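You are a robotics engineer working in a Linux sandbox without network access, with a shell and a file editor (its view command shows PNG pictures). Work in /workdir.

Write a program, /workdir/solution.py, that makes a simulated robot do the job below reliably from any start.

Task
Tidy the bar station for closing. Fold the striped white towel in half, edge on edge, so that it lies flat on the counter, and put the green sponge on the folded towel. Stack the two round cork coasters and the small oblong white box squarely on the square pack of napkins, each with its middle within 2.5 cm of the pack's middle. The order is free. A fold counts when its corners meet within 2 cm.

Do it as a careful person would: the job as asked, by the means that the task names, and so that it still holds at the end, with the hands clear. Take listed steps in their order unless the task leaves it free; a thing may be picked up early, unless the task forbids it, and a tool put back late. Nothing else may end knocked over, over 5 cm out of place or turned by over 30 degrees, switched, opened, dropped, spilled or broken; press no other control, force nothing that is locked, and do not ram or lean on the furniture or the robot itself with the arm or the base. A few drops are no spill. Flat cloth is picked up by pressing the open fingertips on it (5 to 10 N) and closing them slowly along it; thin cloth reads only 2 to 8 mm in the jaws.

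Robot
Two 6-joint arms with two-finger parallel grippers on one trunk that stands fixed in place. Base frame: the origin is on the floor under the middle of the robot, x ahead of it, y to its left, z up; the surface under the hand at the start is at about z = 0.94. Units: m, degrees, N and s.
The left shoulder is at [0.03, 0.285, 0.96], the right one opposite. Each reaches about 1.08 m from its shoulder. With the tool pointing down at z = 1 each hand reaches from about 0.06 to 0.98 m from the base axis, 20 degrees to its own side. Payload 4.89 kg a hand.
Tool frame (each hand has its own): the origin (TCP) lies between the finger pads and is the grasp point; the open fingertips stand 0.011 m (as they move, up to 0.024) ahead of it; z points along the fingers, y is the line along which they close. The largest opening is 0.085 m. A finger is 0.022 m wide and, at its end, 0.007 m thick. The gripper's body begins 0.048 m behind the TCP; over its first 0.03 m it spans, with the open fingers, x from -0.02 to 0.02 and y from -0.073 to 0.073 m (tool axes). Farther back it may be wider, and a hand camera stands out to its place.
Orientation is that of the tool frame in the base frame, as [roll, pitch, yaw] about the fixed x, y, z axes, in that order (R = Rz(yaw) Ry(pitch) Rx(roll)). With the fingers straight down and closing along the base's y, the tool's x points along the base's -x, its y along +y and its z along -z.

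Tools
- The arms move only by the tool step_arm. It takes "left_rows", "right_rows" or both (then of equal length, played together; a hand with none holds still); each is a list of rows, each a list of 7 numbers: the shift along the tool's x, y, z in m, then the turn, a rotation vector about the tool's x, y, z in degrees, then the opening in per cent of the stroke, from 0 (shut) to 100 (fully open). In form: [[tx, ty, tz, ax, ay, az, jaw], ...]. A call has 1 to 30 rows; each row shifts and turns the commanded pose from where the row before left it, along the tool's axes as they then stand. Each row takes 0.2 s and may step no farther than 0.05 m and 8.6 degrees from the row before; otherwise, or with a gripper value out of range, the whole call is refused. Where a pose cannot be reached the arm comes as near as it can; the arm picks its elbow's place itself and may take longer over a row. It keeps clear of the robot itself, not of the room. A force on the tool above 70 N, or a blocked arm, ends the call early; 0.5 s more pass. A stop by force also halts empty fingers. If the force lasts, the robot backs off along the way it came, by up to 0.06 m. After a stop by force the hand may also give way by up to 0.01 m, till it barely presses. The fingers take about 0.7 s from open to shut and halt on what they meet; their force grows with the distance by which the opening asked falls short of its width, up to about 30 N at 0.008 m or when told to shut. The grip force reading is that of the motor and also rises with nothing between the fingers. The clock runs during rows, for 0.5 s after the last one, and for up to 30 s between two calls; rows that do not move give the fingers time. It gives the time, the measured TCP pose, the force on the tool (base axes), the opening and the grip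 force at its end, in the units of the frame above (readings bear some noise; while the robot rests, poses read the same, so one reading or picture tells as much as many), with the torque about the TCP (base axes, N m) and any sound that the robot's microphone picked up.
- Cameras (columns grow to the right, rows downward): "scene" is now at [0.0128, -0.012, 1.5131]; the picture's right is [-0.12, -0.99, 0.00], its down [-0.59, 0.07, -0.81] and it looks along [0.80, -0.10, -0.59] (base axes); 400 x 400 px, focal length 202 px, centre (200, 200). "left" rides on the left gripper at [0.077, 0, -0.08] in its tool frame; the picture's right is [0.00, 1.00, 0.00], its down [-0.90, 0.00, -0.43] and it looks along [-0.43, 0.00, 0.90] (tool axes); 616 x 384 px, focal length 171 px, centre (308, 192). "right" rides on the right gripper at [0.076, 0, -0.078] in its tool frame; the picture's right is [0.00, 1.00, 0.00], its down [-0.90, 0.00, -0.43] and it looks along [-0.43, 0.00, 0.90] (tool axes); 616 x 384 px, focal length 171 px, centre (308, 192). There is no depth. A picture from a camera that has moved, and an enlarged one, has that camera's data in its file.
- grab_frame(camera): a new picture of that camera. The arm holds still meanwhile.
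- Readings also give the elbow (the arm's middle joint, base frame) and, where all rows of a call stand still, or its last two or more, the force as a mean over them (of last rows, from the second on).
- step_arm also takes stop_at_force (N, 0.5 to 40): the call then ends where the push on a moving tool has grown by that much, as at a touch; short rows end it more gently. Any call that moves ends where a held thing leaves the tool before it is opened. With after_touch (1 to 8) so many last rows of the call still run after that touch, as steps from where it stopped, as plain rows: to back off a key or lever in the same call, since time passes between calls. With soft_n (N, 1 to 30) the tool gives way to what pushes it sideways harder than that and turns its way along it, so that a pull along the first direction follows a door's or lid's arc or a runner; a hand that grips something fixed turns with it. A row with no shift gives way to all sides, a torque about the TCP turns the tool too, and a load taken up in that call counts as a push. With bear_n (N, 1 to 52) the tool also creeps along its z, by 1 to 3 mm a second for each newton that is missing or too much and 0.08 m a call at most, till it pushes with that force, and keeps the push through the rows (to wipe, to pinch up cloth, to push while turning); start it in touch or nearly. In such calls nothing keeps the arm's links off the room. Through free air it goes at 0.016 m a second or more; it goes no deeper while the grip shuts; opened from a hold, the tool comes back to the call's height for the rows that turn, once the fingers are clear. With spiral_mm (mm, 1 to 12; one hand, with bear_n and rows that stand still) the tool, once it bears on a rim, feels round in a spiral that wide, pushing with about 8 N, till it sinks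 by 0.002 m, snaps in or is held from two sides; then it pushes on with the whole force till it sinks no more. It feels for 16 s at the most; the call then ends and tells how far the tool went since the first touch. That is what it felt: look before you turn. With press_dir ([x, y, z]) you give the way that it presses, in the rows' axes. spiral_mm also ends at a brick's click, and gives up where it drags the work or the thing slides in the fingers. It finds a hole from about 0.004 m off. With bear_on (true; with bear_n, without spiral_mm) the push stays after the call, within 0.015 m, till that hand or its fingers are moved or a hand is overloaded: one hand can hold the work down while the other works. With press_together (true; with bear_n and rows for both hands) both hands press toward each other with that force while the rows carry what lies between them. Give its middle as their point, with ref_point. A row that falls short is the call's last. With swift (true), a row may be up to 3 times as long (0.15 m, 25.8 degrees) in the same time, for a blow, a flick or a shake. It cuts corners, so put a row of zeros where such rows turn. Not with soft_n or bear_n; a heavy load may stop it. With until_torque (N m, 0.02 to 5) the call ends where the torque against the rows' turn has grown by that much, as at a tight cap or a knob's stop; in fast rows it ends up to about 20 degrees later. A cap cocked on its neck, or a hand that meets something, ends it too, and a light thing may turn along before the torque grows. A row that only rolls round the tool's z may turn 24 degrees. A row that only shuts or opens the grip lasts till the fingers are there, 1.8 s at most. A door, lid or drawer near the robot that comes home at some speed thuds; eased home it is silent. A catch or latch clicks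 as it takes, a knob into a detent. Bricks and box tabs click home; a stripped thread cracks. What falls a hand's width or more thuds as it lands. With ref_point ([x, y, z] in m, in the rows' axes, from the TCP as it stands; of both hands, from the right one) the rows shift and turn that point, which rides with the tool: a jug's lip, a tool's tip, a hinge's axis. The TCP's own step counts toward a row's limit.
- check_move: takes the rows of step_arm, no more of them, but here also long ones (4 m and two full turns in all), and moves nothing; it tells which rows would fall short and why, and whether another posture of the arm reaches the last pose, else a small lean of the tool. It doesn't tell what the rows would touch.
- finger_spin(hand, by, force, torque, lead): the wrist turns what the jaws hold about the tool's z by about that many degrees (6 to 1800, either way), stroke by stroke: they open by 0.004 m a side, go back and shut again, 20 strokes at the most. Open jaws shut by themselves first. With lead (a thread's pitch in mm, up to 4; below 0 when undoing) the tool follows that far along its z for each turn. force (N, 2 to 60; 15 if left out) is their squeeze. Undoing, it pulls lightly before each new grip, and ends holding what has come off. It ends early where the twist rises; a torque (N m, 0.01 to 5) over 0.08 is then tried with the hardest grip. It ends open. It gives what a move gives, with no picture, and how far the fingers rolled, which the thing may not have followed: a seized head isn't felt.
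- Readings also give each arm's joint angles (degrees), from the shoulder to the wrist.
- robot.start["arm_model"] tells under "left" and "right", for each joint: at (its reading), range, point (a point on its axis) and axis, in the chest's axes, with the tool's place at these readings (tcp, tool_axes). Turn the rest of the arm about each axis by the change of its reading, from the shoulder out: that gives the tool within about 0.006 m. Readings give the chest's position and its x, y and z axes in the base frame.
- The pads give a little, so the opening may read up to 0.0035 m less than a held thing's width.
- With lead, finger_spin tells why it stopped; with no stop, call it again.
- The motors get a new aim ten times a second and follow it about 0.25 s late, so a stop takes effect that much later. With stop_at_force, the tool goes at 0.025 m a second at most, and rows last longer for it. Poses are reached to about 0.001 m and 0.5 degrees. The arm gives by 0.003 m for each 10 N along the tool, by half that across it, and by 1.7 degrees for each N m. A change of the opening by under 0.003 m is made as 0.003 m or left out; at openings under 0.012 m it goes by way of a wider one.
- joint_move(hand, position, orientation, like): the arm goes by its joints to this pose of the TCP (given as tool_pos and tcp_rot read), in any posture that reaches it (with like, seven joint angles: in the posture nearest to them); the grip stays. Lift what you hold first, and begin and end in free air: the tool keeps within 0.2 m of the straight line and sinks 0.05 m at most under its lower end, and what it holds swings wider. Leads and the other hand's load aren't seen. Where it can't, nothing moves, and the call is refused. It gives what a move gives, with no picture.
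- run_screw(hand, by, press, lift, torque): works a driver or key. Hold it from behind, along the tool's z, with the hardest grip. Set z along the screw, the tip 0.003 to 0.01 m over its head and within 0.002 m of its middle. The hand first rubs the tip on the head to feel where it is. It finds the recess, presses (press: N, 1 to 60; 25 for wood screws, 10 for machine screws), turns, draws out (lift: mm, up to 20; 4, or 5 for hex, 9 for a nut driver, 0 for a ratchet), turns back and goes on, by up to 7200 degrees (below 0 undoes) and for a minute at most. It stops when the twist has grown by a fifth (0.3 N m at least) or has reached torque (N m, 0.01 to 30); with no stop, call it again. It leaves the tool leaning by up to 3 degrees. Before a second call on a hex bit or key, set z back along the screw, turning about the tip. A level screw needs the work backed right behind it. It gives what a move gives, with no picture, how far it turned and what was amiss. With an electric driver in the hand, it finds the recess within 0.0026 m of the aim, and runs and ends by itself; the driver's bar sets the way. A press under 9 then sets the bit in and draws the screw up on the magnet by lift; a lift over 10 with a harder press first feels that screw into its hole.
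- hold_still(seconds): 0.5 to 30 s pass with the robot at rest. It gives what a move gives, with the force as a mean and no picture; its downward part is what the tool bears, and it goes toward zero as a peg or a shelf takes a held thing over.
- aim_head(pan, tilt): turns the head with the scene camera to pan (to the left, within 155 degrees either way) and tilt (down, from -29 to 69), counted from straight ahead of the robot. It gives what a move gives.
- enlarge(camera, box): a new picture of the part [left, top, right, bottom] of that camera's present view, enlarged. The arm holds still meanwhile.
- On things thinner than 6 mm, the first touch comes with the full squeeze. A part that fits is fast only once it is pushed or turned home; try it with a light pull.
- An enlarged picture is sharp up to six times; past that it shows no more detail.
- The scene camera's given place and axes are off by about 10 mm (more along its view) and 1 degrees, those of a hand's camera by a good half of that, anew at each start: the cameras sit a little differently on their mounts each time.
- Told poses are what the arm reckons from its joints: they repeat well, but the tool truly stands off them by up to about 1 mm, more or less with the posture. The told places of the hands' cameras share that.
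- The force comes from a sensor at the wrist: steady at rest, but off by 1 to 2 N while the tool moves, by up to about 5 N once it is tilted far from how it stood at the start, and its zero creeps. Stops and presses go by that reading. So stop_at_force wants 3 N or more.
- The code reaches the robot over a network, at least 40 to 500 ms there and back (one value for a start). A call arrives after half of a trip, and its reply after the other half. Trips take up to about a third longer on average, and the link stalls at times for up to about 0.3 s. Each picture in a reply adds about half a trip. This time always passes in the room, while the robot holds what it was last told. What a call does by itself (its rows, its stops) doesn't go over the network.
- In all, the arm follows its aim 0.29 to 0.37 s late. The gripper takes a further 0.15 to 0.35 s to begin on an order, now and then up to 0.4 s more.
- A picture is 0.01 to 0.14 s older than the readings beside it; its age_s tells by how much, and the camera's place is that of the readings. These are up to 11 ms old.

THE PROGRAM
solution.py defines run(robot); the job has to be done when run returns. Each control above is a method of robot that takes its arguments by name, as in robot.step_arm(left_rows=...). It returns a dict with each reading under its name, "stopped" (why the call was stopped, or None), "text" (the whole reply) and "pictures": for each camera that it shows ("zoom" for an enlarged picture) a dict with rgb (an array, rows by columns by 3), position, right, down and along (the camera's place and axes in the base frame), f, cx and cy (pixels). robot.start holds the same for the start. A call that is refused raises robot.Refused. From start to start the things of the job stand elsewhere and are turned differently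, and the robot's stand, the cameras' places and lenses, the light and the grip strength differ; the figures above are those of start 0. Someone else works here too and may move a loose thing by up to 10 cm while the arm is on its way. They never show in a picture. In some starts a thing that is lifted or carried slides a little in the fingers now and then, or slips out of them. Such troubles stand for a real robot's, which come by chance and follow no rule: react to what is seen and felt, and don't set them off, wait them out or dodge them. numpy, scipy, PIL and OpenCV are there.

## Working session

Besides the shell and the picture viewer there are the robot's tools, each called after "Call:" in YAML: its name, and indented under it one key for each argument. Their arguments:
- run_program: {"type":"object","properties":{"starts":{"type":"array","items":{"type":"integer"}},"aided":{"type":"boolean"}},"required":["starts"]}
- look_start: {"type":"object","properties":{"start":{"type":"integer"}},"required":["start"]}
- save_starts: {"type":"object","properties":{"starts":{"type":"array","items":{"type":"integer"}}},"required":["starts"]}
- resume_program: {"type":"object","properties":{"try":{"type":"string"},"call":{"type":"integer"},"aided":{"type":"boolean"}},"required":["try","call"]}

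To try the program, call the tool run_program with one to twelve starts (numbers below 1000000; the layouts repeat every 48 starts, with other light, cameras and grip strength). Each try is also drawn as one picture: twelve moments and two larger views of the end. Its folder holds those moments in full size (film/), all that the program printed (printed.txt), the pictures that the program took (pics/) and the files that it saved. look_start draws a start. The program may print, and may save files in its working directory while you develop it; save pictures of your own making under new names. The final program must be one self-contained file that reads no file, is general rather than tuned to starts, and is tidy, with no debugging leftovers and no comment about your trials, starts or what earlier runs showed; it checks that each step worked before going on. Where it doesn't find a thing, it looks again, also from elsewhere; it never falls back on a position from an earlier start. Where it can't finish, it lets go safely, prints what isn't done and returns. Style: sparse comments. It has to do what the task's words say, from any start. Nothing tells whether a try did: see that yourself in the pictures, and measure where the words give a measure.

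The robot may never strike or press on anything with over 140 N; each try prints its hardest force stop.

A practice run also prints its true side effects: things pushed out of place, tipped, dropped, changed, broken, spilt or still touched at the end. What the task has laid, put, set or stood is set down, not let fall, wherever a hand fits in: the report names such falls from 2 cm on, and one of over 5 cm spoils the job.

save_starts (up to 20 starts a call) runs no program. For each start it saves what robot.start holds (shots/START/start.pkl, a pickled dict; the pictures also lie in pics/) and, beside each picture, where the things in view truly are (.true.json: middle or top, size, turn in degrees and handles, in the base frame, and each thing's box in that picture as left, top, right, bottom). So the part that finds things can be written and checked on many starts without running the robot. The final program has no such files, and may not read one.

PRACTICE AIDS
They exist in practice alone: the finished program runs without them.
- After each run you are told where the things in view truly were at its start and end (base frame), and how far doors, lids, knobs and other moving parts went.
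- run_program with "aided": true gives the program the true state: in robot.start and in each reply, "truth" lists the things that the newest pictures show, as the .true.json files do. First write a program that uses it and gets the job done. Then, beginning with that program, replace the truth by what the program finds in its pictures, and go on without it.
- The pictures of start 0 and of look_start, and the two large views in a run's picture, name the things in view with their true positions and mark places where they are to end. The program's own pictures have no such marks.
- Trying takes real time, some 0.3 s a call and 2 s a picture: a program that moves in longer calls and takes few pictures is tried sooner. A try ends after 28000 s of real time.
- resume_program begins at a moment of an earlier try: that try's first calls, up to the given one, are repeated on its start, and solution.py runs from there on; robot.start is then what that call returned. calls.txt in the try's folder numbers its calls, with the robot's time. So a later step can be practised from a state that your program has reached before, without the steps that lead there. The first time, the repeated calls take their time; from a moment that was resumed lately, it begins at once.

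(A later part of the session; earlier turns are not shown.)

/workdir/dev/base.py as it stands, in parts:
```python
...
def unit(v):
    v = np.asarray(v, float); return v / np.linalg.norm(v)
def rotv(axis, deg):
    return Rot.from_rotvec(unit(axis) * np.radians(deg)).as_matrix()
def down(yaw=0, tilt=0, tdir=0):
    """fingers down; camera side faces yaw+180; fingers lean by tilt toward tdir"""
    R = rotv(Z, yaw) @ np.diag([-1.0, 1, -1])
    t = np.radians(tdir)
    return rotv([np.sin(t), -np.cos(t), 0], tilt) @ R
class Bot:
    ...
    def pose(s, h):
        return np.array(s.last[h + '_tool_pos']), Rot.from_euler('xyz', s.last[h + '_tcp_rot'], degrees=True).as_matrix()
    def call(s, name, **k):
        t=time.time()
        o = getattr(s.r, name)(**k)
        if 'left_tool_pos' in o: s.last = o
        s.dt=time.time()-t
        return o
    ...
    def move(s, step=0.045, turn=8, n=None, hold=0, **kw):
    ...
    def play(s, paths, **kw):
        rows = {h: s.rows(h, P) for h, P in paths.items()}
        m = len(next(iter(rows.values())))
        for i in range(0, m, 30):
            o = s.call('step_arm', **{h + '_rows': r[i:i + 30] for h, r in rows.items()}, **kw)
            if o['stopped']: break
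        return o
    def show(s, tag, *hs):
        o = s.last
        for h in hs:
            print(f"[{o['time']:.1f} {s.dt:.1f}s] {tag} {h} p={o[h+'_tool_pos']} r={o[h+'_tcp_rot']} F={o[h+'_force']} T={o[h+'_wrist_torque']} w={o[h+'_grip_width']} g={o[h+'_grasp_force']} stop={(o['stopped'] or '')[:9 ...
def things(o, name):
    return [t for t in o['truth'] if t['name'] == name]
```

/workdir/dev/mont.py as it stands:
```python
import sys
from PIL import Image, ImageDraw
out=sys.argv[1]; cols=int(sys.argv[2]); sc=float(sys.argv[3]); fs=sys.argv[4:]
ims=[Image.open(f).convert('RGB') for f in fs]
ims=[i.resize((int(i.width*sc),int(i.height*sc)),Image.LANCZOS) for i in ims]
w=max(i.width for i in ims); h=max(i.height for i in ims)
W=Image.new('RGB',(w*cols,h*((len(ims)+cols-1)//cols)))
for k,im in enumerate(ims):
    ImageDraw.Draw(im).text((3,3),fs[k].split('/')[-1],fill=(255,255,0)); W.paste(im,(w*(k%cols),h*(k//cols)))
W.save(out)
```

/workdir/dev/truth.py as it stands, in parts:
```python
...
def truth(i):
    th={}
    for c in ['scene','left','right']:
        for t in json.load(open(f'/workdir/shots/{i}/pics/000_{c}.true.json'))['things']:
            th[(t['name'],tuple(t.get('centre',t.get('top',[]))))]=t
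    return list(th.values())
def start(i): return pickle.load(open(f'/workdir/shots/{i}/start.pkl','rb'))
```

View /workdir/m1.png

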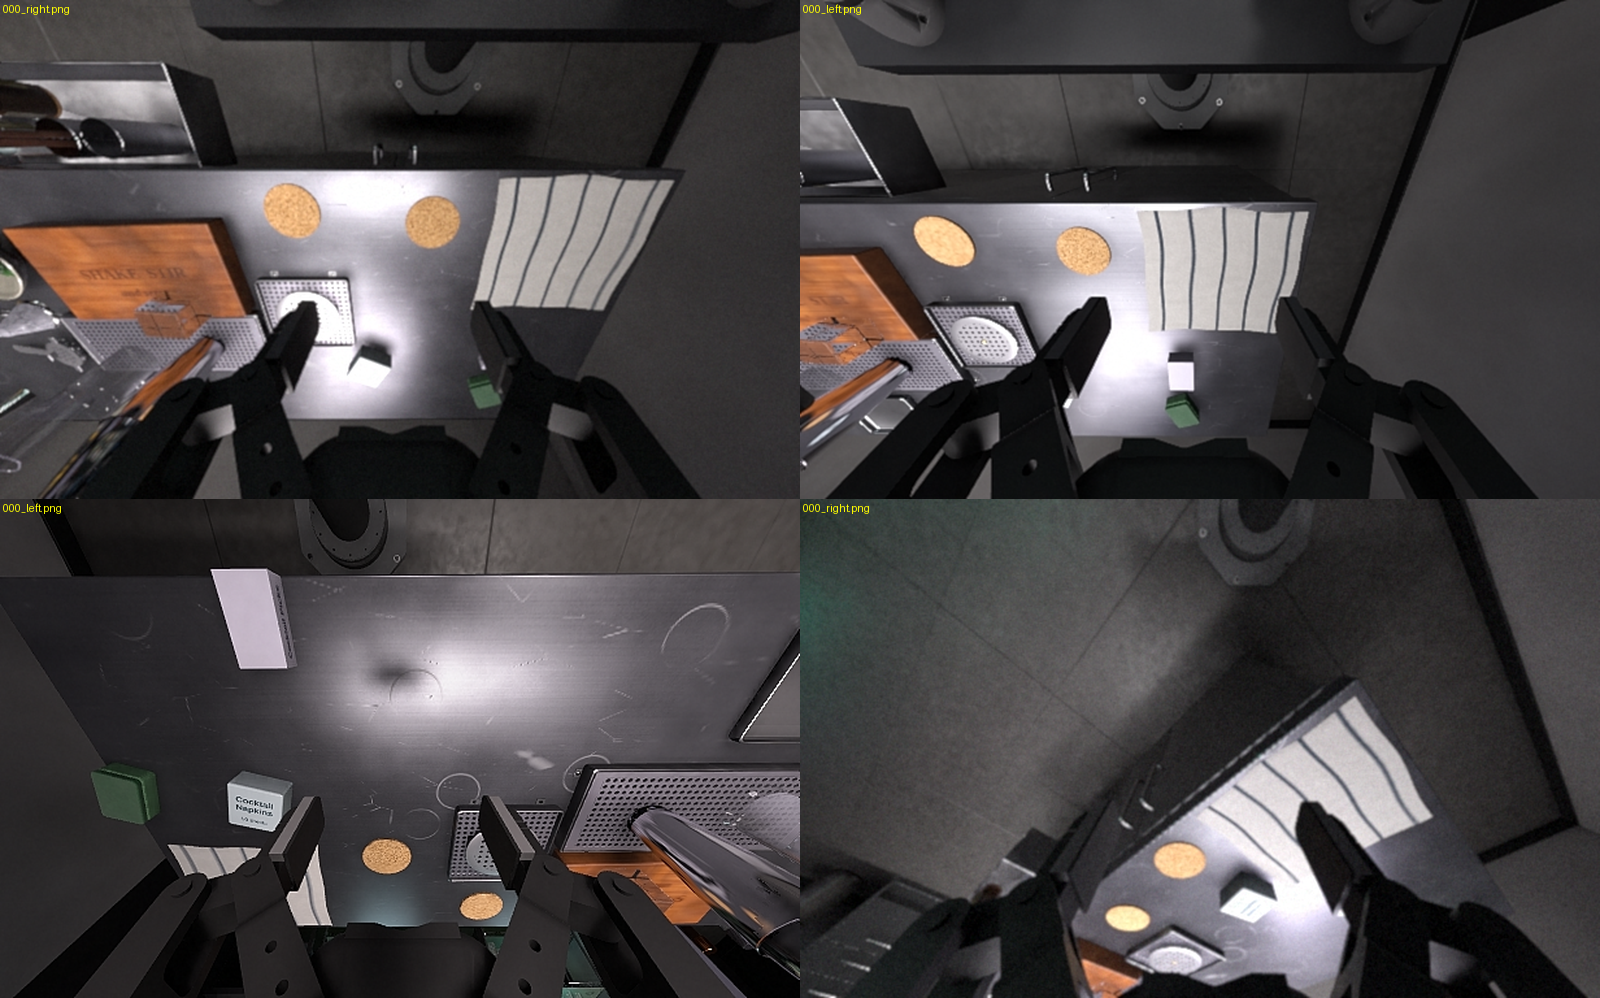

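```bash
cd /workdir && cat > dev/e3.py <<'E'
def towel(b,tag):
    o=b.call('enlarge', camera='scene', box=[60,100,260,300]); t=things(o,'bar towel')
    print(tag,[ (x['own_corners'],x['top_z'],x['lies_open']) for x in t])
def pinch(b,P,R,j0):
    b.move(**{h:([*P[h],1.0],R[h],j0) for h in P})
    for h in P:
        b.move(**{h:([*P[h],0.968],R[h])})
        b.move(**{h:([*P[h],0.93],R[h])},step=0.003,stop_at_force=4); b.show('touch',h)
    b.move(**{h:(None,None,None) for h in P},n=3,bear_n=7); b.show('bear',*P)
    b.move(**{h:(None,None,0) for h in P},n=12,hold=2,bear_n=7); b.show('shut',*P)
def run(robot):
    b = Bot(robot)
    t=things(robot.start,'bar towel')[0]; c=np.array(t['centre']); K=np.array(t['corners'])[:,:2]
    var=round(things(robot.start,'napkin pack')[0]['centre'][0],2)
    b.call('aim_head',pan=20,tilt=45)
    nl,nr,fr,fl=K
    towel(b,'start')
    if var==0.92:
        P={'left':(nl+fl)/2-[0,0.03],'right':(nr+fr)/2+[0,0.03]}; R={'left':down(-90),'right':down(90)}
        pinch(b,P,R,60); towel(b,'pinched'); b.call('grab_frame',camera='left')
        b.move(**{h:([*P[h],1.04],R[h]) for h in P},step=0.015); towel(b,'half')
        b.move(**{h:([*P[h],1.12],R[h]) for h in P},step=0.015); b.show('up',*P); towel(b,'up'); b.call('grab_frame',camera='left')
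        b.move(**{h:([P[h][0]+0.01,P[h][1],1.09],R[h]) for h in P},step=0.015);towel(b,'lay')
        b.move(**{h:([P[h][0]+0.06,P[h][1],1.03],R[h]) for h in P},step=0.015);towel(b,'lay')
        b.move(**{h:([P[h][0]+0.14,P[h][1],0.972],R[h]) for h in P},step=0.015);towel(b,'lay');b.call('grab_frame',camera='left')
        b.move(**{h:(None,None,30) for h in P},n=4)
    else:
        if var==0.74:
            P={'left':nl+[0.015,-0.025],'right':nr+[0.015,0.025]}; R={'left':down(0),'right':down(0)}
        else:
            P={'left':nl+[0.025,-0.015],'right':nr+[0.025,0.015]}; R={'left':down(-90),'right':down(90)}
        pinch(b,P,R,45); towel(b,'pinched'); b.call('grab_frame',camera='left')
        L=0.284-2*(P['left'][0]-nl[0])
        for a0,a1 in ((0,45),(45,90),(90,135),(135,180)):
            b.play({h:[(np.array([P[h][0]+L/2*(1-np.cos(a)),P[h][1],0.972+0.09*np.sin(a)]),R[h],0) for a in np.radians(np.linspace(a0,a1,7)[1:])] for h in P})
            towel(b,f'arc{a1}')
        b.call('grab_frame',camera='left')
        b.move(**{h:(None,None,30) for h in P},n=4)
    b.move(**{h:(b.pose(h)[0]+[0,0,0.15],R[h]) for h in P},step=0.02); towel(b,'end')
    b.call('grab_frame',camera='left')
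E
cat dev/base.py dev/e3.py > solution.py
```

```text
(no output)
```

Call:
run_program:
  starts: [2,5,8]
  aided: true

```text
start 2: the program ran to its end; ended at 37 s after 27 calls; force stops 0; side effects: none; picture: runs/007_start2/film.png
truly, at the start (base frame, m): bar towel middle [0.544, 0.232, 0.941], its own corners [[0.689, 0.074, 0.941], [0.692, 0.375, 0.941], [0.408, 0.383, 0.941], [0.406, 0.082, 0.943]], 100% lying open; coaster middle [0.462, 0.007, 0.943], turned 69.0 degrees; napkin pack middle [0.92, 0.036, 0.96], turned 97.0 degrees; coaster middle [0.531, -0.155, 0.943], turned 85.0 degrees; cocktail pick box middle [0.807, 0.155, 0.955], turned 90.0 degrees; sponge middle [0.949, 0.305, 0.956]
truly, at the end (base frame, m): bar towel middle [0.642, 0.233, 0.942], its own corners [[0.575, 0.077, 0.941], [0.582, 0.378, 0.941], [0.575, 0.388, 0.942], [0.561, 0.087, 0.942]], 55% lying open; coaster middle [0.462, 0.007, 0.943], turned 69.0 degrees; napkin pack middle [0.92, 0.036, 0.96], turned 97.0 degrees; cocktail pick box middle [0.807, 0.155, 0.955], turned 90.0 degrees; sponge middle [0.949, 0.305, 0.956]; rinser plate middle [0.695, -0.288, 0.963], slid to -0.0 (shut 0.0, open 0.006)
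truly, parts that move: rinser plate slides from 0 (shut) to 6 (open) mm: -0 at the start, -0 to -0 on the way, -0 at the end
start [([[0.689, 0.074, 0.941], [0.692, 0.375, 0.941], [0.408, 0.383, 0.941], [0.406, 0.082, 0.943]], 0.943, 1.0)]
[6.8 6.6s] touch left p=[0.55, 0.3482, 0.962] r=[-179.9, -0.3, 90.3] F=[-0.4, 0.3, 0.8] T=[-0.03, -0.06, 0.02] w=0.0512 g=0.2 stop=stopped in row 4 (left hand): the force on the tool changed by as much as was asked; the c
[9.2 8.6s] touch right p=[0.5475, 0.1085, 0.963] r=[180.0, -0.1, -90.2] F=[-0.3, -0.3, 1.0] T=[0.03, -0.04, 0.01] w=0.0508 g=0.6 stop=stopped in row 4 (right hand): the force on the tool changed by as much as was asked; the 
[10.5 8.1s] bear left p=[0.5501, 0.3482, 0.9618] r=[-180.0, -0.3, 90.3] F=[-1.2, 1.1, 6.6] T=[-0.13, -0.02, 0.01] w=0.0515 g=1.0 stop=
[10.5 8.1s] bear right p=[0.5475, 0.1085, 0.9627] r=[-179.9, -0.1, -90.2] F=[-0.4, -1.1, 7.6] T=[0.0, 0.06, 0.01] w=0.0512 g=0.5 stop=
[21.7 76.8s] shut left p=[0.5503, 0.3482, 0.9651] r=[179.8, -0.3, 90.2] F=[-0.3, -1.9, 9.3] T=[-0.06, -0.03, 0.0] w=0.002 g=27.5 stop=
[21.7 76.8s] shut right p=[0.5473, 0.1086, 0.9662] r=[-179.7, 0.1, -90.1] F=[-1.0, 2.1, 5.9] T=[0.03, 0.05, 0.0] w=0.0032 g=3.0 stop=
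pinched [([[0.665, 0.075, 0.941], [0.664, 0.377, 0.941], [0.436, 0.385, 0.941], [0.428, 0.084, 0.943]], 0.964, 0.84)]
half [([[0.619, 0.076, 0.941], [0.618, 0.377, 0.941], [0.484, 0.39, 0.941], [0.461, 0.089, 0.943]], 1.035, 0.53)]
[25.7 13.4s] up left p=[0.5496, 0.3497, 1.1209] r=[180.0, 0.3, 89.8] F=[-0.1, -0.5, -1.2] T=[-0.06, -0.02, -0.02] w=0.002 g=27.5 stop=
[25.7 13.4s] up right p=[0.5477, 0.1084, 1.1198] r=[179.8, -0.2, -90.0] F=[0.0, 1.0, -0.4] T=[0.02, 0.01, 0.0] w=0.002 g=27.6 stop=
up [([[0.552, 0.078, 0.979], [0.559, 0.378, 0.983], [0.549, 0.389, 0.983], [0.547, 0.089, 0.967]], 1.12, 0.07)]
lay [([[0.559, 0.077, 0.949], [0.569, 0.378, 0.951], [0.56, 0.387, 0.95], [0.557, 0.088, 0.941]], 1.088, 0.09)]
lay [([[0.56, 0.076, 0.941], [0.56, 0.378, 0.942], [0.556, 0.387, 0.941], [0.555, 0.087, 0.941]], 1.03, 0.32)]
lay [([[0.576, 0.077, 0.941], [0.582, 0.379, 0.941], [0.576, 0.388, 0.942], [0.562, 0.087, 0.942]], 0.97, 0.48)]
end [([[0.575, 0.077, 0.941], [0.582, 0.378, 0.941], [0.575, 0.388, 0.942], [0.561, 0.087, 0.942]], 0.952, 0.55)]

start 5: the program ran to its end; ended at 41 s after 24 calls; force stops 0; side effects: none; picture: runs/007_start5/film.png
truly, at the start (base frame, m): bar towel middle [0.544, 0.231, 0.941], its own corners [[0.69, 0.073, 0.941], [0.692, 0.375, 0.941], [0.408, 0.383, 0.941], [0.406, 0.082, 0.943]], 100% lying open; mixing counter top [0.76, -0.6, 0.94], turned 90.0 degrees; coaster middle [0.442, -0.037, 0.943], turned 159.0 degrees; napkin pack middle [0.738, -0.127, 0.96], turned -166.0 degrees; coaster middle [0.542, -0.199, 0.943], turned 67.0 degrees; cocktail pick box middle [1.021, -0.06, 0.955], turned 90.0 degrees; sponge middle [0.99, 0.157, 0.956]; rinser plate middle [0.695, -0.288, 0.963], slid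 to -0.0 (shut 0.0, open 0.006); ice block middle [0.64, -0.508, 1.01], turned 85.0 degrees; small shaker tin middle [0.775, -0.525, 1.183], turned 90.0 degrees
truly, at the end (base frame, m): bar towel middle [0.639, 0.241, 0.943], its own corners [[0.671, 0.079, 0.941], [0.694, 0.38, 0.941], [0.656, 0.366, 0.946], [0.654, 0.099, 0.944]], 46% lying open; coaster middle [0.442, -0.037, 0.943], turned 159.0 degrees; napkin pack middle [0.738, -0.127, 0.96], turned -166.0 degrees; coaster middle [0.542, -0.199, 0.943], turned 67.0 degrees; cocktail pick box middle [1.021, -0.06, 0.955], turned 90.0 degrees; sponge middle [0.99, 0.157, 0.956]; rinser plate middle [0.695, -0.288, 0.963], slid to -0.0 (shut 0.0, open 0.006)
truly, parts that move: rinser plate slides from 0 (shut) to 6 (open) mm: -0 at the start, -0 to -0 on the way, -0 at the end
start [([[0.69, 0.073, 0.941], [0.692, 0.375, 0.941], [0.408, 0.383, 0.941], [0.406, 0.082, 0.943]], 0.943, 1.0)]
[8.1 8.0s] touch left p=[0.4237, 0.3582, 0.964] r=[180.0, 0.3, 179.9] F=[0.1, 0.3, 1.8] T=[-0.05, 0.04, 0.01] w=0.0381 g=0.6 stop=stopped in row 4 (left hand): the force on the tool changed by as much as was asked; the c
[11.2 10.3s] touch right p=[0.4207, 0.1072, 0.9642] r=[180.0, -0.1, 179.9] F=[0.2, -0.1, 1.9] T=[-0.01, 0.01, 0.01] w=0.0384 g=0.1 stop=stopped in row 4 (right hand): the force on the tool changed by as much as was asked; the 
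[12.9 9.0s] bear left p=[0.4238, 0.3582, 0.9637] r=[180.0, 0.3, 179.9] F=[-1.1, 0.1, 7.9] T=[-0.01, 0.05, 0.0] w=0.0381 g=0.5 stop=
[12.9 9.0s] bear right p=[0.4208, 0.1072, 0.964] r=[179.9, 0.0, 179.9] F=[-0.4, -0.9, 7.1] T=[-0.01, 0.01, 0.01] w=0.0384 g=0.4 stop=
[17.7 31.4s] shut left p=[0.4242, 0.3565, 0.9653] r=[-179.8, 0.4, 180.0] F=[1.1, -6.1, 7.5] T=[-0.2, 0.08, 0.04] w=0.0061 g=44.5 stop=
[17.7 31.4s] shut right p=[0.4212, 0.1091, 0.9656] r=[179.3, 0.2, 179.8] F=[0.1, 5.8, 7.4] T=[0.17, -0.03, -0.06] w=0.0019 g=28.4 stop=
pinched [([[0.681, 0.077, 0.941], [0.688, 0.379, 0.941], [0.408, 0.365, 0.941], [0.407, 0.101, 0.941]], 0.955, 0.96)]
arc45 [([[0.676, 0.08, 0.941], [0.688, 0.381, 0.941], [0.443, 0.36, 0.999], [0.439, 0.102, 1.002]], 1.018, 0.84)]
arc90 [([[0.672, 0.08, 0.941], [0.693, 0.381, 0.941], [0.534, 0.36, 1.029], [0.53, 0.101, 1.032]], 1.048, 0.53)]
arc135 [([[0.672, 0.081, 0.941], [0.693, 0.382, 0.941], [0.623, 0.361, 1.002], [0.619, 0.101, 1.007]], 1.021, 0.4)]
arc180 [([[0.671, 0.08, 0.941], [0.693, 0.381, 0.941], [0.66, 0.361, 0.943], [0.657, 0.098, 0.946]], 0.958, 0.45)]
end [([[0.671, 0.079, 0.941], [0.694, 0.38, 0.941], [0.656, 0.366, 0.946], [0.654, 0.099, 0.944]], 0.962, 0.46)]

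start 8: the program ran to its end; ended at 34 s after 24 calls; force stops 0; side effects: none; picture: runs/007_start8/film.png
truly, at the start (base frame, m): bar towel middle [0.544, 0.231, 0.941], its own corners [[0.69, 0.073, 0.941], [0.692, 0.375, 0.941], [0.408, 0.383, 0.941], [0.406, 0.082, 0.943]], 100% lying open; mixing counter top [0.76, -0.6, 0.94], turned 90.0 degrees; coaster middle [0.451, -0.182, 0.943], turned 4.0 degrees; napkin pack middle [0.513, -0.023, 0.96], turned 25.0 degrees; coaster middle [0.505, -0.319, 0.943], turned -36.0 degrees; cocktail pick box middle [0.937, 0.033, 0.955], turned 90.0 degrees; sponge middle [0.865, 0.231, 0.956]; rinser plate middle [0.695, -0.288, 0.963], slid to -0.0 (shut 0.0, open 0.006); ice block middle [0.64, -0.508, 1.01], turned 85.0 degrees; small shaker tin middle [0.775, -0.525, 1.183], turned 90.0 degrees; shaker tin middle [0.775, -0.525, 1.05], turned 90.0 degrees
truly, at the end (base frame, m): bar towel middle [0.626, 0.232, 0.943], its own corners [[0.665, 0.075, 0.941], [0.67, 0.376, 0.941], [0.674, 0.382, 0.949], [0.675, 0.084, 0.953]], 52% lying open; coaster middle [0.451, -0.182, 0.943], turned 4.0 degrees; napkin pack middle [0.513, -0.023, 0.96], turned 25.0 degrees; cocktail pick box middle [0.937, 0.033, 0.955], turned 90.0 degrees; sponge middle [0.865, 0.231, 0.956]; rinser plate middle [0.695, -0.288, 0.963], slid to -0.0 (shut 0.0, open 0.006)
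truly, parts that move: rinser plate slides from 0 (shut) to 6 (open) mm: -0 at the start, -0 to -0 on the way, -0 at the end
start [([[0.69, 0.073, 0.941], [0.692, 0.375, 0.941], [0.408, 0.383, 0.941], [0.406, 0.082, 0.943]], 0.943, 1.0)]
[7.1 6.1s] touch left p=[0.4328, 0.3675, 0.9642] r=[179.9, -0.3, 90.0] F=[0.1, 0.0, 1.4] T=[0.03, 0.0, -0.01] w=0.0381 g=0.5 stop=stopped in row 4 (left hand): the force on the tool changed by as much as was asked; the c
[9.6 9.5s] touch right p=[0.4309, 0.097, 0.9648] r=[-180.0, 0.0, -90.0] F=[0.0, -0.6, 0.8] T=[0.07, 0.01, 0.01] w=0.0389 g=0.0 stop=stopped in row 4 (right hand): the force on the tool changed by as much as was asked; the 
[11.0 8.3s] bear left p=[0.4329, 0.3675, 0.964] r=[179.9, -0.3, 90.0] F=[-1.0, -0.2, 7.0] T=[0.05, 0.01, -0.01] w=0.0381 g=0.4 stop=
[11.0 8.3s] bear right p=[0.431, 0.0971, 0.9645] r=[-179.9, 0.1, -90.0] F=[-0.6, -1.5, 8.3] T=[0.02, 0.07, 0.02] w=0.0389 g=0.4 stop=
[19.7 62.8s] shut left p=[0.4329, 0.3672, 0.9654] r=[179.7, -0.5, 90.0] F=[-1.3, -0.5, 7.9] T=[0.08, 0.01, -0.02] w=0.0027 g=8.5 stop=
[19.7 62.8s] shut right p=[0.4308, 0.0974, 0.9662] r=[179.9, 0.1, -90.0] F=[-0.3, -1.3, 8.6] T=[0.02, 0.04, 0.0] w=0.0024 g=12.2 stop=
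pinched [([[0.671, 0.074, 0.941], [0.672, 0.376, 0.941], [0.426, 0.383, 0.941], [0.423, 0.082, 0.941]], 0.959, 0.91)]
arc45 [([[0.668, 0.075, 0.941], [0.669, 0.377, 0.941], [0.461, 0.383, 1.003], [0.459, 0.083, 1.0]], 1.024, 0.75)]
arc90 [([[0.668, 0.075, 0.941], [0.669, 0.377, 0.941], [0.544, 0.383, 1.032], [0.542, 0.082, 1.03]], 1.053, 0.51)]
arc135 [([[0.668, 0.075, 0.941], [0.669, 0.377, 0.941], [0.626, 0.382, 1.005], [0.625, 0.083, 1.004]], 1.027, 0.39)]
arc180 [([[0.666, 0.075, 0.941], [0.67, 0.376, 0.941], [0.659, 0.383, 0.944], [0.657, 0.083, 0.944]], 0.965, 0.44)]
end [([[0.665, 0.075, 0.941], [0.67, 0.376, 0.941], [0.674, 0.382, 0.949], [0.675, 0.084, 0.953]], 0.954, 0.52)]
```

```bash
cd /workdir; for d in $(ls -d runs/*|tail -3); do echo $d; grep -v '^\[' $d/printed.txt | cut -c1-160; grep -E 'shut|up ' $d/printed.txt | cut -c1-170; done; python3 dev/mont.py m1.png 7 0.6 $(for d in $(ls -d runs/*|tail -3); do ls $d/pics/*zoom.png | tail -7 | head -7; done)
```

```text
runs/007_start2
start [([[0.689, 0.074, 0.941], [0.692, 0.375, 0.941], [0.408, 0.383, 0.941], [0.406, 0.082, 0.943]], 0.943, 1.0)]
pinched [([[0.665, 0.075, 0.941], [0.664, 0.377, 0.941], [0.436, 0.385, 0.941], [0.428, 0.084, 0.943]], 0.964, 0.84)]
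half [([[0.619, 0.076, 0.941], [0.618, 0.377, 0.941], [0.484, 0.39, 0.941], [0.461, 0.089, 0.943]], 1.035, 0.53)]
up [([[0.552, 0.078, 0.979], [0.559, 0.378, 0.983], [0.549, 0.389, 0.983], [0.547, 0.089, 0.967]], 1.12, 0.07)]
lay [([[0.559, 0.077, 0.949], [0.569, 0.378, 0.951], [0.56, 0.387, 0.95], [0.557, 0.088, 0.941]], 1.088, 0.09)]
lay [([[0.56, 0.076, 0.941], [0.56, 0.378, 0.942], [0.556, 0.387, 0.941], [0.555, 0.087, 0.941]], 1.03, 0.32)]
lay [([[0.576, 0.077, 0.941], [0.582, 0.379, 0.941], [0.576, 0.388, 0.942], [0.562, 0.087, 0.942]], 0.97, 0.48)]
end [([[0.575, 0.077, 0.941], [0.582, 0.378, 0.941], [0.575, 0.388, 0.942], [0.561, 0.087, 0.942]], 0.952, 0.55)]
[21.7 76.8s] shut left p=[0.5503, 0.3482, 0.9651] r=[179.8, -0.3, 90.2] F=[-0.3, -1.9, 9.3] T=[-0.06, -0.03, 0.0] w=0.002 g=27.5 stop=
[21.7 76.8s] shut right p=[0.5473, 0.1086, 0.9662] r=[-179.7, 0.1, -90.1] F=[-1.0, 2.1, 5.9] T=[0.03, 0.05, 0.0] w=0.0032 g=3.0 stop=
[25.7 13.4s] up left p=[0.5496, 0.3497, 1.1209] r=[180.0, 0.3, 89.8] F=[-0.1, -0.5, -1.2] T=[-0.06, -0.02, -0.02] w=0.002 g=27.5 stop=
[25.7 13.4s] up right p=[0.5477, 0.1084, 1.1198] r=[179.8, -0.2, -90.0] F=[0.0, 1.0, -0.4] T=[0.02, 0.01, 0.0] w=0.002 g=27.6 stop=
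up [([[0.552, 0.078, 0.979], [0.559, 0.378, 0.983], [0.549, 0.389, 0.983], [0.547, 0.089, 0.967]], 1.12, 0.07)]
runs/007_start5
start [([[0.69, 0.073, 0.941], [0.692, 0.375, 0.941], [0.408, 0.383, 0.941], [0.406, 0.082, 0.943]], 0.943, 1.0)]
pinched [([[0.681, 0.077, 0.941], [0.688, 0.379, 0.941], [0.408, 0.365, 0.941], [0.407, 0.101, 0.941]], 0.955, 0.96)]
arc45 [([[0.676, 0.08, 0.941], [0.688, 0.381, 0.941], [0.443, 0.36, 0.999], [0.439, 0.102, 1.002]], 1.018, 0.84)]
arc90 [([[0.672, 0.08, 0.941], [0.693, 0.381, 0.941], [0.534, 0.36, 1.029], [0.53, 0.101, 1.032]], 1.048, 0.53)]
arc135 [([[0.672, 0.081, 0.941], [0.693, 0.382, 0.941], [0.623, 0.361, 1.002], [0.619, 0.101, 1.007]], 1.021, 0.4)]
arc180 [([[0.671, 0.08, 0.941], [0.693, 0.381, 0.941], [0.66, 0.361, 0.943], [0.657, 0.098, 0.946]], 0.958, 0.45)]
end [([[0.671, 0.079, 0.941], [0.694, 0.38, 0.941], [0.656, 0.366, 0.946], [0.654, 0.099, 0.944]], 0.962, 0.46)]
[17.7 31.4s] shut left p=[0.4242, 0.3565, 0.9653] r=[-179.8, 0.4, 180.0] F=[1.1, -6.1, 7.5] T=[-0.2, 0.08, 0.04] w=0.0061 g=44.5 stop=
[17.7 31.4s] shut right p=[0.4212, 0.1091, 0.9656] r=[179.3, 0.2, 179.8] F=[0.1, 5.8, 7.4] T=[0.17, -0.03, -0.06] w=0.0019 g=28.4 stop=
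runs/007_start8
start [([[0.69, 0.073, 0.941], [0.692, 0.375, 0.941], [0.408, 0.383, 0.941], [0.406, 0.082, 0.943]], 0.943, 1.0)]
pinched [([[0.671, 0.074, 0.941], [0.672, 0.376, 0.941], [0.426, 0.383, 0.941], [0.423, 0.082, 0.941]], 0.959, 0.91)]
arc45 [([[0.668, 0.075, 0.941], [0.669, 0.377, 0.941], [0.461, 0.383, 1.003], [0.459, 0.083, 1.0]], 1.024, 0.75)]
arc90 [([[0.668, 0.075, 0.941], [0.669, 0.377, 0.941], [0.544, 0.383, 1.032], [0.542, 0.082, 1.03]], 1.053, 0.51)]
arc135 [([[0.668, 0.075, 0.941], [0.669, 0.377, 0.941], [0.626, 0.382, 1.005], [0.625, 0.083, 1.004]], 1.027, 0.39)]
arc180 [([[0.666, 0.075, 0.941], [0.67, 0.376, 0.941], [0.659, 0.383, 0.944], [0.657, 0.083, 0.944]], 0.965, 0.44)]
end [([[0.665, 0.075, 0.941], [0.67, 0.376, 0.941], [0.674, 0.382, 0.949], [0.675, 0.084, 0.953]], 0.954, 0.52)]
[19.7 62.8s] shut left p=[0.4329, 0.3672, 0.9654] r=[179.7, -0.5, 90.0] F=[-1.3, -0.5, 7.9] T=[0.08, 0.01, -0.02] w=0.0027 g=8.5 stop=
[19.7 62.8s] shut right p=[0.4308, 0.0974, 0.9662] r=[179.9, 0.1, -90.0] F=[-0.3, -1.3, 8.6] T=[0.02, 0.04, 0.0] w=0.0024 g=12.2 stop=
```

View /workdir/m1.png

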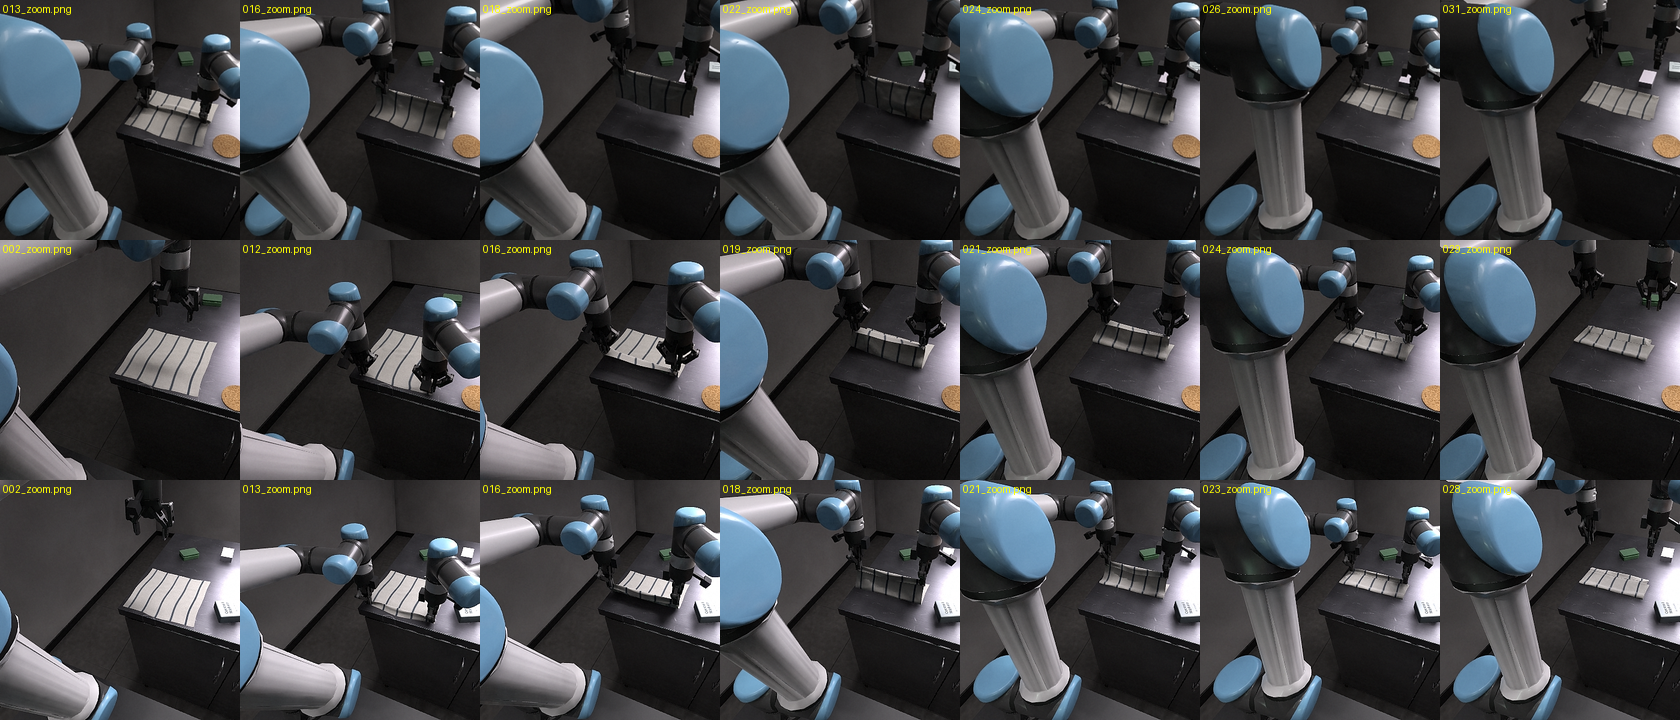

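```bash
cd /workdir; python3 dev/mont.py m2.png 3 0.85 $(for d in runs/007_start2 runs/007_start8; do ls $d/pics/*left.png | tail -3; done)
```

```text
(no output)
```

View /workdir/m2.png

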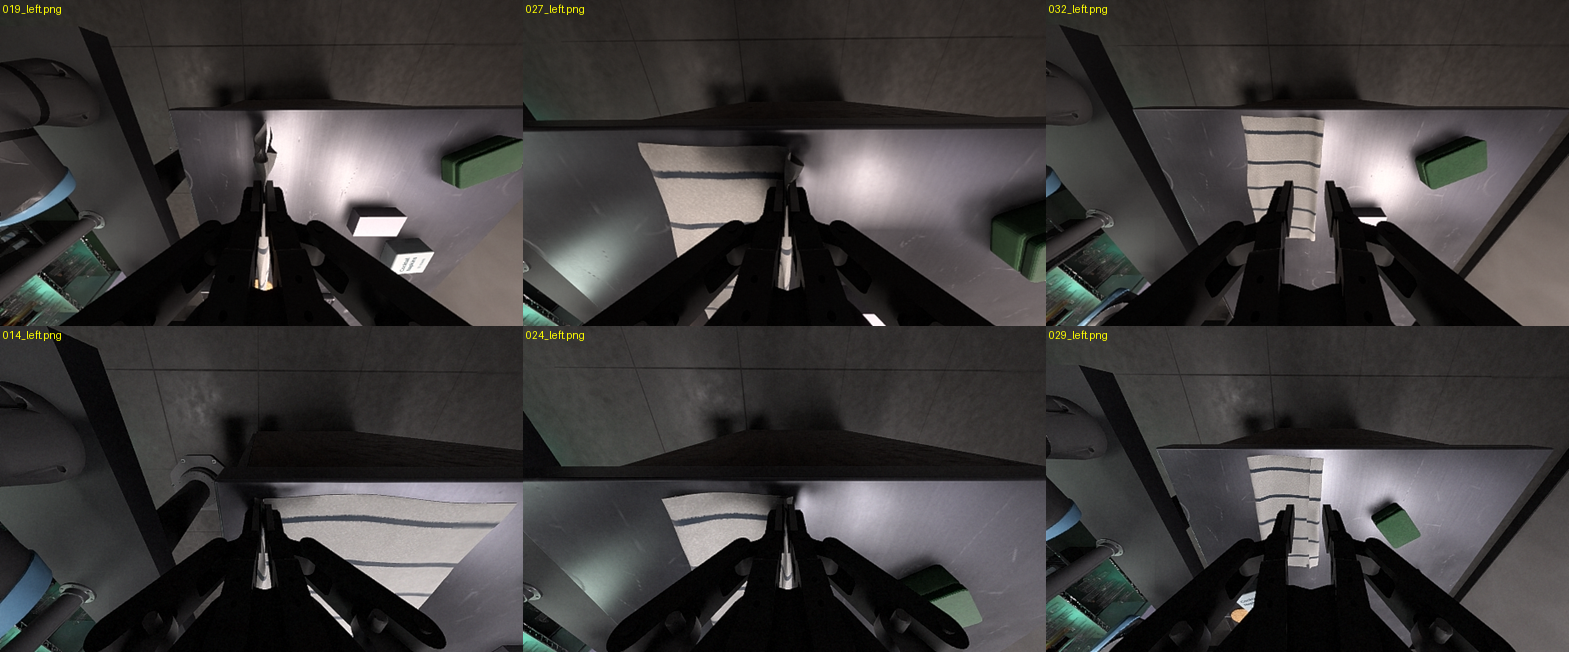

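```bash
cd /workdir; cat > dev/kin.py <<'E'
from base import *
class Arm:
    def __init__(s, start, hand):
        m = start['arm_model'][hand]
        P = np.array(m['point']) + start['chest position']; tcp = np.array(m['tcp']) + start['chest position']
        n = unit(m['axis'][1])
        s.side = 1 if hand == 'left' else -1
        s.base = P[0]
        flat = lambda v: np.linalg.norm(v - n * (v @ n))
        s.upper, s.fore = flat(P[3] - P[1]), flat(P[4] - P[3])
        s.offset = abs((P[6] - P[0]) @ n); s.link = abs((P[5] - P[4]) @ n)
        s.neck = np.linalg.norm(P[6] - P[5]); s.tool = np.linalg.norm(tcp - P[6])
    def links(s, p, R):
        W = p - s.tool * R[:, 2]
        d = W - s.base
        az = np.arctan2(d[1], d[0]) + s.side * np.arcsin(min(1, s.offset / np.hypot(d[0], d[1])))
        r = np.array([np.cos(az), np.sin(az), 0]); n = np.array([-r[1], r[0], 0])
        a = unit(np.cross(R[:, 2], n))
        W2 = W - s.neck * a
        W1 = W2 + s.side * s.link * n
        u, v = (W1 - s.base) @ r, W1[2] - s.base[2]
        L = np.hypot(u, v)
        e = np.arctan2(v, u) + np.arccos(np.clip((s.upper**2 + L * L - s.fore**2) / (2 * s.upper * L), -1, 1))
        E = s.base + s.upper * (np.cos(e) * r + np.sin(e) * Z) - s.side * (s.offset - s.link) * n
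        roll = np.degrees(np.arctan2(-R[:, 1] @ a, -R[:, 0] @ a))
        return dict(slack=s.upper + s.fore - L, W=W, W2=W2, W1=W1, E=E, roll=roll, n=n, a=a)
E
cd dev; cat > t1.py <<'E'
from kin import *; from truth import *
s=start(0); A={h:Arm(s,h) for h in('left','right')}
for h in A:
    print(vars(A[h])); print(A[h].links(np.array(s[h+'_tool_pos']),down(0)), s[h+'_elbow'], s[h+'_joint angles'])
print(A['left'].links(np.array([0.689,0.0366,0.9937]),down(-90,5,-90))['roll'],A['right'].links(np.array([0.6886, -0.0767, 0.9944]),down(90,5,90))['roll'])
def hands(c,al,phi,psi,gap=0.057):
    out={}
    u=np.array([np.cos(np.radians(al)),np.sin(np.radians(al)),0]); f=np.cross(u,Z)
    F=rotv(u,-phi)
    for h,sg in(('left',1),('right',-1)):
        yaw=al+180 if sg>0 else al
        R=down(yaw,psi,yaw); p=sg*gap*u+0.021*Z
        out[h]=(c+F@p,F@R)
    return out
res=[]
for i in range(48):
    c=np.array([t for t in truth(i) if t['name']=='napkin pack'][0]['centre']); c[2]=1.0
    row=[]
    for psi in (5,15,25):
        best=None
        for phi in range(0,46,2):
            ok=[(min(A[h].links(*v)['slack'] for h,v in hands(c,al,phi,psi).items()),al) for al in range(50,135,5)]
            if max(ok)[0]>0.008: best=(phi,max(ok)[1]); break
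        row.append(best)
    if row[0][0]>0: print(i,c[:2],row)
E
python3 t1.py
```

```text
{'side': 1, 'base': array([0.0602, 0.4201, 0.96  ]), 'upper': np.float64(0.42497596126284665), 'fore': np.float64(0.39196665607629244), 'offset': np.float64(0.13397707523540472), 'link': np.float64(0.12701279422556397), 'neck': np.float64(0.14139420072973297), 'tool': np.float64(0.14210000000000012)}
{'slack': np.float64(0.31831464231740625), 'W': array([0.43  , 0.2007, 1.381 ]), 'W2': array([0.292 , 0.2314, 1.381 ]), 'W1': array([0.3195, 0.3554, 1.381 ]), 'E': array([-0.0629,  0.4403,  1.3663]), 'roll': np.float64(12.525650079477384), 'n': array([0.2169, 0.9762, 0.    ]), 'a': array([ 0.9762, -0.2169,  0.    ])} [-0.0098, 0.428, 1.379] [12.5, -9.5, 0.0, 84.4, 74.9, 90.0, 12.5]
{'side': -1, 'base': array([ 0.0602, -0.4199,  0.96  ]), 'upper': np.float64(0.4250002552850374), 'fore': np.float64(0.39203766389516964), 'offset': np.float64(0.1340905931505253), 'link': np.float64(0.1270066532903579), 'neck': np.float64(0.14142563416863305), 'tool': np.float64(0.14200007042251767)}
{'slack': np.float64(0.28788431740532794), 'W': array([ 0.5994, -0.2804,  1.3074]), 'W2': array([ 0.458 , -0.2818,  1.3074]), 'W1': array([ 0.4593, -0.4088,  1.3074]), 'E': array([ 0.0749, -0.4127,  1.3847]), 'roll': np.float64(-0.574073014230633), 'n': array([-0.01  ,  0.9999,  0.    ]), 'a': array([0.9999, 0.01  , 0.    ])} [0.1088, -0.4131, 1.382] [0.6, 6.7, 0.0, 79.6, 86.3, 90.0, 0.6]
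-69.95412086643056 73.05818791471779
16 [ 0.871 -0.219] [(24, 100), (4, 130), (0, 130)]
23 [ 0.919 -0.116] [(10, 125), (0, 115), (0, 110)]
30 [ 0.856 -0.264] [(38, 90), (26, 105), (0, 130)]
31 [ 0.914 -0.105] [(2, 130), (0, 115), (0, 105)]
35 [ 0.888 -0.206] [(28, 100), (14, 120), (0, 125)]
37 [ 0.94  -0.136] [(30, 105), (16, 125), (6, 115)]
42 [ 0.929 -0.084] [(6, 125), (2, 110), (0, 105)]
46 [0.953 0.015] [(10, 85), (6, 85), (4, 90)]
```

```bash
cd /workdir/dev; python3 - <<'E'
s=open('kin.py').read()
s=s.replace("s.neck = np.linalg.norm(P[6] - P[5]); s.tool = np.linalg.norm(tcp - P[6])","s.neck = abs((P[6] - P[5]) @ m['axis'][5]); s.tool = abs((tcp - P[5]) @ m['axis'][6])")
open('kin.py','w').write(s)
E
python3 t1.py | cut -c1-330
```

```text
{'side': 1, 'base': array([0.0602, 0.4201, 0.96  ]), 'upper': np.float64(0.42497596126284665), 'fore': np.float64(0.39196665607629244), 'offset': np.float64(0.13397707523540472), 'link': np.float64(0.12701279422556397), 'neck': np.float64(0.09996544000000002), 'tool': np.float64(0.2420978400000002)}
{'slack': np.float64(0.21139955854225623), 'W': array([0.43  , 0.2007, 1.481 ]), 'W2': array([0.3324, 0.2224, 1.481 ]), 'W1': array([0.36  , 0.3464, 1.481 ]), 'E': array([-0.0095,  0.4285,  1.3792]), 'roll': np.float64(12.525650079477384), 'n': array([0.2169, 0.9762, 0.    ]), 'a': array([ 0.9762, -0.2169,  0.    ])} [-0.0098, 0
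{'side': -1, 'base': array([ 0.0602, -0.4199,  0.96  ]), 'upper': np.float64(0.4250002552850374), 'fore': np.float64(0.39203766389516964), 'offset': np.float64(0.1340905931505253), 'link': np.float64(0.1270066532903579), 'neck': np.float64(0.09997122000000004), 'tool': np.float64(0.24203086999999998)}
{'slack': np.float64(0.1890871082712584), 'W': array([ 0.5994, -0.2804,  1.4074]), 'W2': array([ 0.4994, -0.2814,  1.4074]), 'W1': array([ 0.5007, -0.4084,  1.4074]), 'E': array([ 0.1095, -0.4123,  1.3821]), 'roll': np.float64(-0.574073014230633), 'n': array([-0.01  ,  0.9999,  0.    ]), 'a': array([0.9999, 0.01  , 0.    ])} [0.
-70.61332834799663 73.7490599897119
1 [ 0.867 -0.147] [(20, 95), (6, 120), (0, 105)]
2 [0.92  0.036] [(16, 75), (12, 85), (8, 85)]
4 [ 0.906 -0.043] [(14, 110), (10, 100), (4, 95)]
6 [0.864 0.106] [(12, 70), (2, 70), (0, 80)]
13 [ 0.914 -0.029] [(14, 105), (10, 95), (8, 95)]
16 [ 0.871 -0.219] [(32, 80), (24, 100), (8, 120)]
17 [ 0.875 -0.05 ] [(8, 110), (2, 100), (0, 95)]
18 [ 0.899 -0.104] [(20, 100), (10, 110), (6, 100)]
22 [ 0.881 -0.116] [(18, 100), (6, 110), (2, 100)]
23 [ 0.919 -0.116] [(26, 95), (18, 115), (10, 105)]
30 [ 0.856 -0.264] [(38, 75), (30, 95), (18, 115)]
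31 [ 0.914 -0.105] [(24, 95), (14, 115), (10, 100)]
32 [0.879 0.039] [(8, 75), (4, 85), (0, 85)]
35 [ 0.888 -0.206] [(34, 80), (26, 100), (12, 120)]
36 [ 0.902 -0.09 ] [(18, 105), (10, 110), (4, 100)]
37 [ 0.94  -0.136] [(34, 85), (28, 105), (18, 110)]
40 [ 0.865 -0.106] [(12, 110), (2, 110), (0, 100)]
42 [ 0.929 -0.084] [(24, 95), (16, 110), (10, 100)]
45 [0.833 0.12 ] [(4, 50), (0, 70), (0, 80)]
46 [0.953 0.015] [(22, 80), (18, 85), (16, 90)]
```

```bash
cd /workdir && cat > dev/e4.py <<'E'
def co(b):
    o=b.call('grab_frame', camera='scene'); t=sorted(things(o,'coaster'),key=lambda t:-t['centre'][1])
    if len(t)<2:
        o=b.call('grab_frame', camera='right'); t=sorted(things(o,'coaster'),key=lambda t:-t['centre'][1])
    return t[0]
def run(robot):
    b = Bot(robot)
    c=np.array(co(b)['centre'])
    first=True
    for phi,psi,off in ((0,3,0),(35,0,0),(35,3,0),(35,3,0.005),(35,3,-0.005),(35,10,0)):
        u=np.array([0,1.,0]); F=rotv(u,-phi); R={};P={}
        for h,sg in(('left',1),('right',-1)):
            R[h]=F@down(-90*sg,psi,-90*sg)
            corners=[R[h]@[x,y,0.0237] for x in(-.011,.011) for y in(-.005,.005)]
            lead=R[h]@[-0.011,0,0.0237]; lead[0]-=0.005*np.cos(np.radians(phi))*(phi>0)
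            P[h]=np.array([c[0]+off,c[1]+sg*0.058,0])-lead; P[h][2]=0.94-min(k[2] for k in corners)
        b.move(**{h:(P[h]+[0,0,0.03],R[h],0) for h in P},hold=1)
        o=b.move(**{h:(P[h]+[0,0,0.001],R[h],0) for h in P},step=0.01,hold=1)
        o=b.move(**{h:(P[h]+[0,-sg*0.008,0.001],R[h],0) for h,sg in(('left',1),('right',-1))},n=3)
        o=b.call('step_arm',left_rows=[[0,0,0,0,0,0,0]]*6,right_rows=[[0,0,0,0,0,0,0]]*6,bear_n=6,press_together=True)
        print(phi,psi,off,'press',o['left_force'],o['right_force'],np.array(o['left_tool_pos'])-P['left'],np.array(o['right_tool_pos'])-P['right'],o['stopped'])
        k=dict(bear_n=6,press_together=True)
        o=b.move(**{h:(b.pose(h)[0]+[0,0,0.05],R[h]) for h in P},n=6,**k); t=co(b); print(' lift',t['centre'],t['tilt'],o['stopped'])
        d=0.2 if first else 0.1; first=False
        o=b.move(**{h:(b.pose(h)[0]+[d,0,0],R[h]) for h in P},n=10,**k)
        o=b.move(**{h:(b.pose(h)[0]+[-0.1,0,0],R[h]) for h in P},n=10,**k); t=co(b); print(' carry',t['centre'],t['tilt'],o['stopped'])
        o=b.move(**{h:(b.pose(h)[0]+[0,0,-0.049],R[h]) for h in P},n=8,**k)
        o=b.move(**{h:(b.pose(h)[0]+[0,sg*0.01,0],R[h],0) for h,sg in(('left',1),('right',-1))},n=3)
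        o=b.move(**{h:(b.pose(h)[0]+[0,0,0.04],R[h],0) for h in P})
        t=co(b); c=np.array(t['centre']); print(' put',c)
E
cat dev/base.py dev/e4.py > solution.py
```

```text
(no output)
```

Call:
run_program:
  starts: [1]
  aided: true

```text
start 1: the program ran to its end; ended at 122 s after 79 calls; force stops 0; side effects: none; picture: runs/008_start1/film.png
truly, at the start (base frame, m): bar towel middle [0.594, 0.232, 0.941], its own corners [[0.739, 0.074, 0.941], [0.742, 0.375, 0.941], [0.458, 0.383, 0.941], [0.456, 0.082, 0.943]], 100% lying open; mixing counter top [0.81, -0.6, 0.94], turned 90.0 degrees; coaster middle [0.489, -0.07, 0.943], turned 16.0 degrees; napkin pack middle [0.867, -0.147, 0.96], turned 131.0 degrees; coaster middle [0.568, -0.216, 0.943], turned -56.0 degrees; cocktail pick box middle [0.833, 0.128, 0.955], turned 90.0 degrees; sponge middle [0.952, 0.298, 0.956]; rinser plate middle [0.745, -0.288, 0.963], slid to -0.0 (shut 0.0, open 0.006)
truly, at the end (base frame, m): bar towel middle [0.594, 0.232, 0.941], its own corners [[0.739, 0.074, 0.941], [0.742, 0.375, 0.941], [0.458, 0.383, 0.941], [0.456, 0.082, 0.943]], 100% lying open; mixing counter top [0.81, -0.6, 0.94], turned 90.0 degrees; coaster middle [0.59, -0.073, 0.943], turned 13.0 degrees; napkin pack middle [0.867, -0.147, 0.96], turned 131.0 degrees; coaster middle [0.568, -0.216, 0.943], turned -56.0 degrees; cocktail pick box middle [0.833, 0.128, 0.955], turned 90.0 degrees; sponge middle [0.952, 0.298, 0.956]; rinser plate middle [0.745, -0.288, 0.963], slid to -0.0 (shut 0.0, open 0.006); ice block middle [0.69, -0.508, 1.01], turned 85.0 degrees
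truly, parts that move: rinser plate slides from 0 (shut) to 6 (open) mm: -0 at the start, -0 to -0 on the way, -0 at the end
0 3 0 press [0.7, 6.6, 0.8] [0.5, -5.7, 0.3] [ 0.0006 -0.0085  0.0014] [-0.0001  0.0086  0.0006] None
 lift [0.489, -0.07, 0.992] 0 None
 carry [0.589, -0.07, 0.992] 0 None
 put [ 0.589 -0.071  0.943]
35 0 0 press [-1.5, 7.2, 0.3] [1.4, -5.3, -0.5] [ 0.0011 -0.0086  0.0008] [0.0004 0.0086 0.0008] None
 lift [0.589, -0.071, 0.993] 0 None
 carry [0.589, -0.071, 0.993] 0 None
 put [ 0.589 -0.071  0.943]
35 3 0 press [-1.7, 6.8, 1.0] [1.5, -5.2, 0.7] [ 0.0004 -0.0088  0.001 ] [-0.0003  0.0087  0.0016] None
 lift [0.59, -0.071, 0.992] 1 None
 carry [0.59, -0.071, 0.992] 0 None
 put [ 0.59  -0.072  0.943]
35 3 0.005 press [-2.0, 7.9, 0.4] [1.7, -6.6, -1.2] [ 0.0001 -0.0093  0.0019] [0.0006 0.0098 0.0006] None
 lift [0.59, -0.072, 0.993] 0 None
 carry [0.59, -0.072, 0.992] 0 None
 put [ 0.589 -0.072  0.943]
35 3 -0.005 press [-1.8, 7.2, 0.4] [0.9, -5.3, -1.2] [ 0.     -0.0089  0.0015] [-0.0002  0.0093  0.0019] None
 lift [0.589, -0.071, 0.993] 0 None
 carry [0.59, -0.071, 0.993] 0 None
 put [ 0.589 -0.072  0.943]
35 10 0 press [-1.5, 6.5, 0.4] [1.1, -4.9, -1.8] [ 0.0014 -0.0098  0.0008] [0.0004 0.0096 0.001 ] None
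 lift [0.589, -0.071, 0.943] 0 None
 carry [0.589, -0.071, 0.943] 0 None
 put [ 0.59  -0.073  0.943]
```

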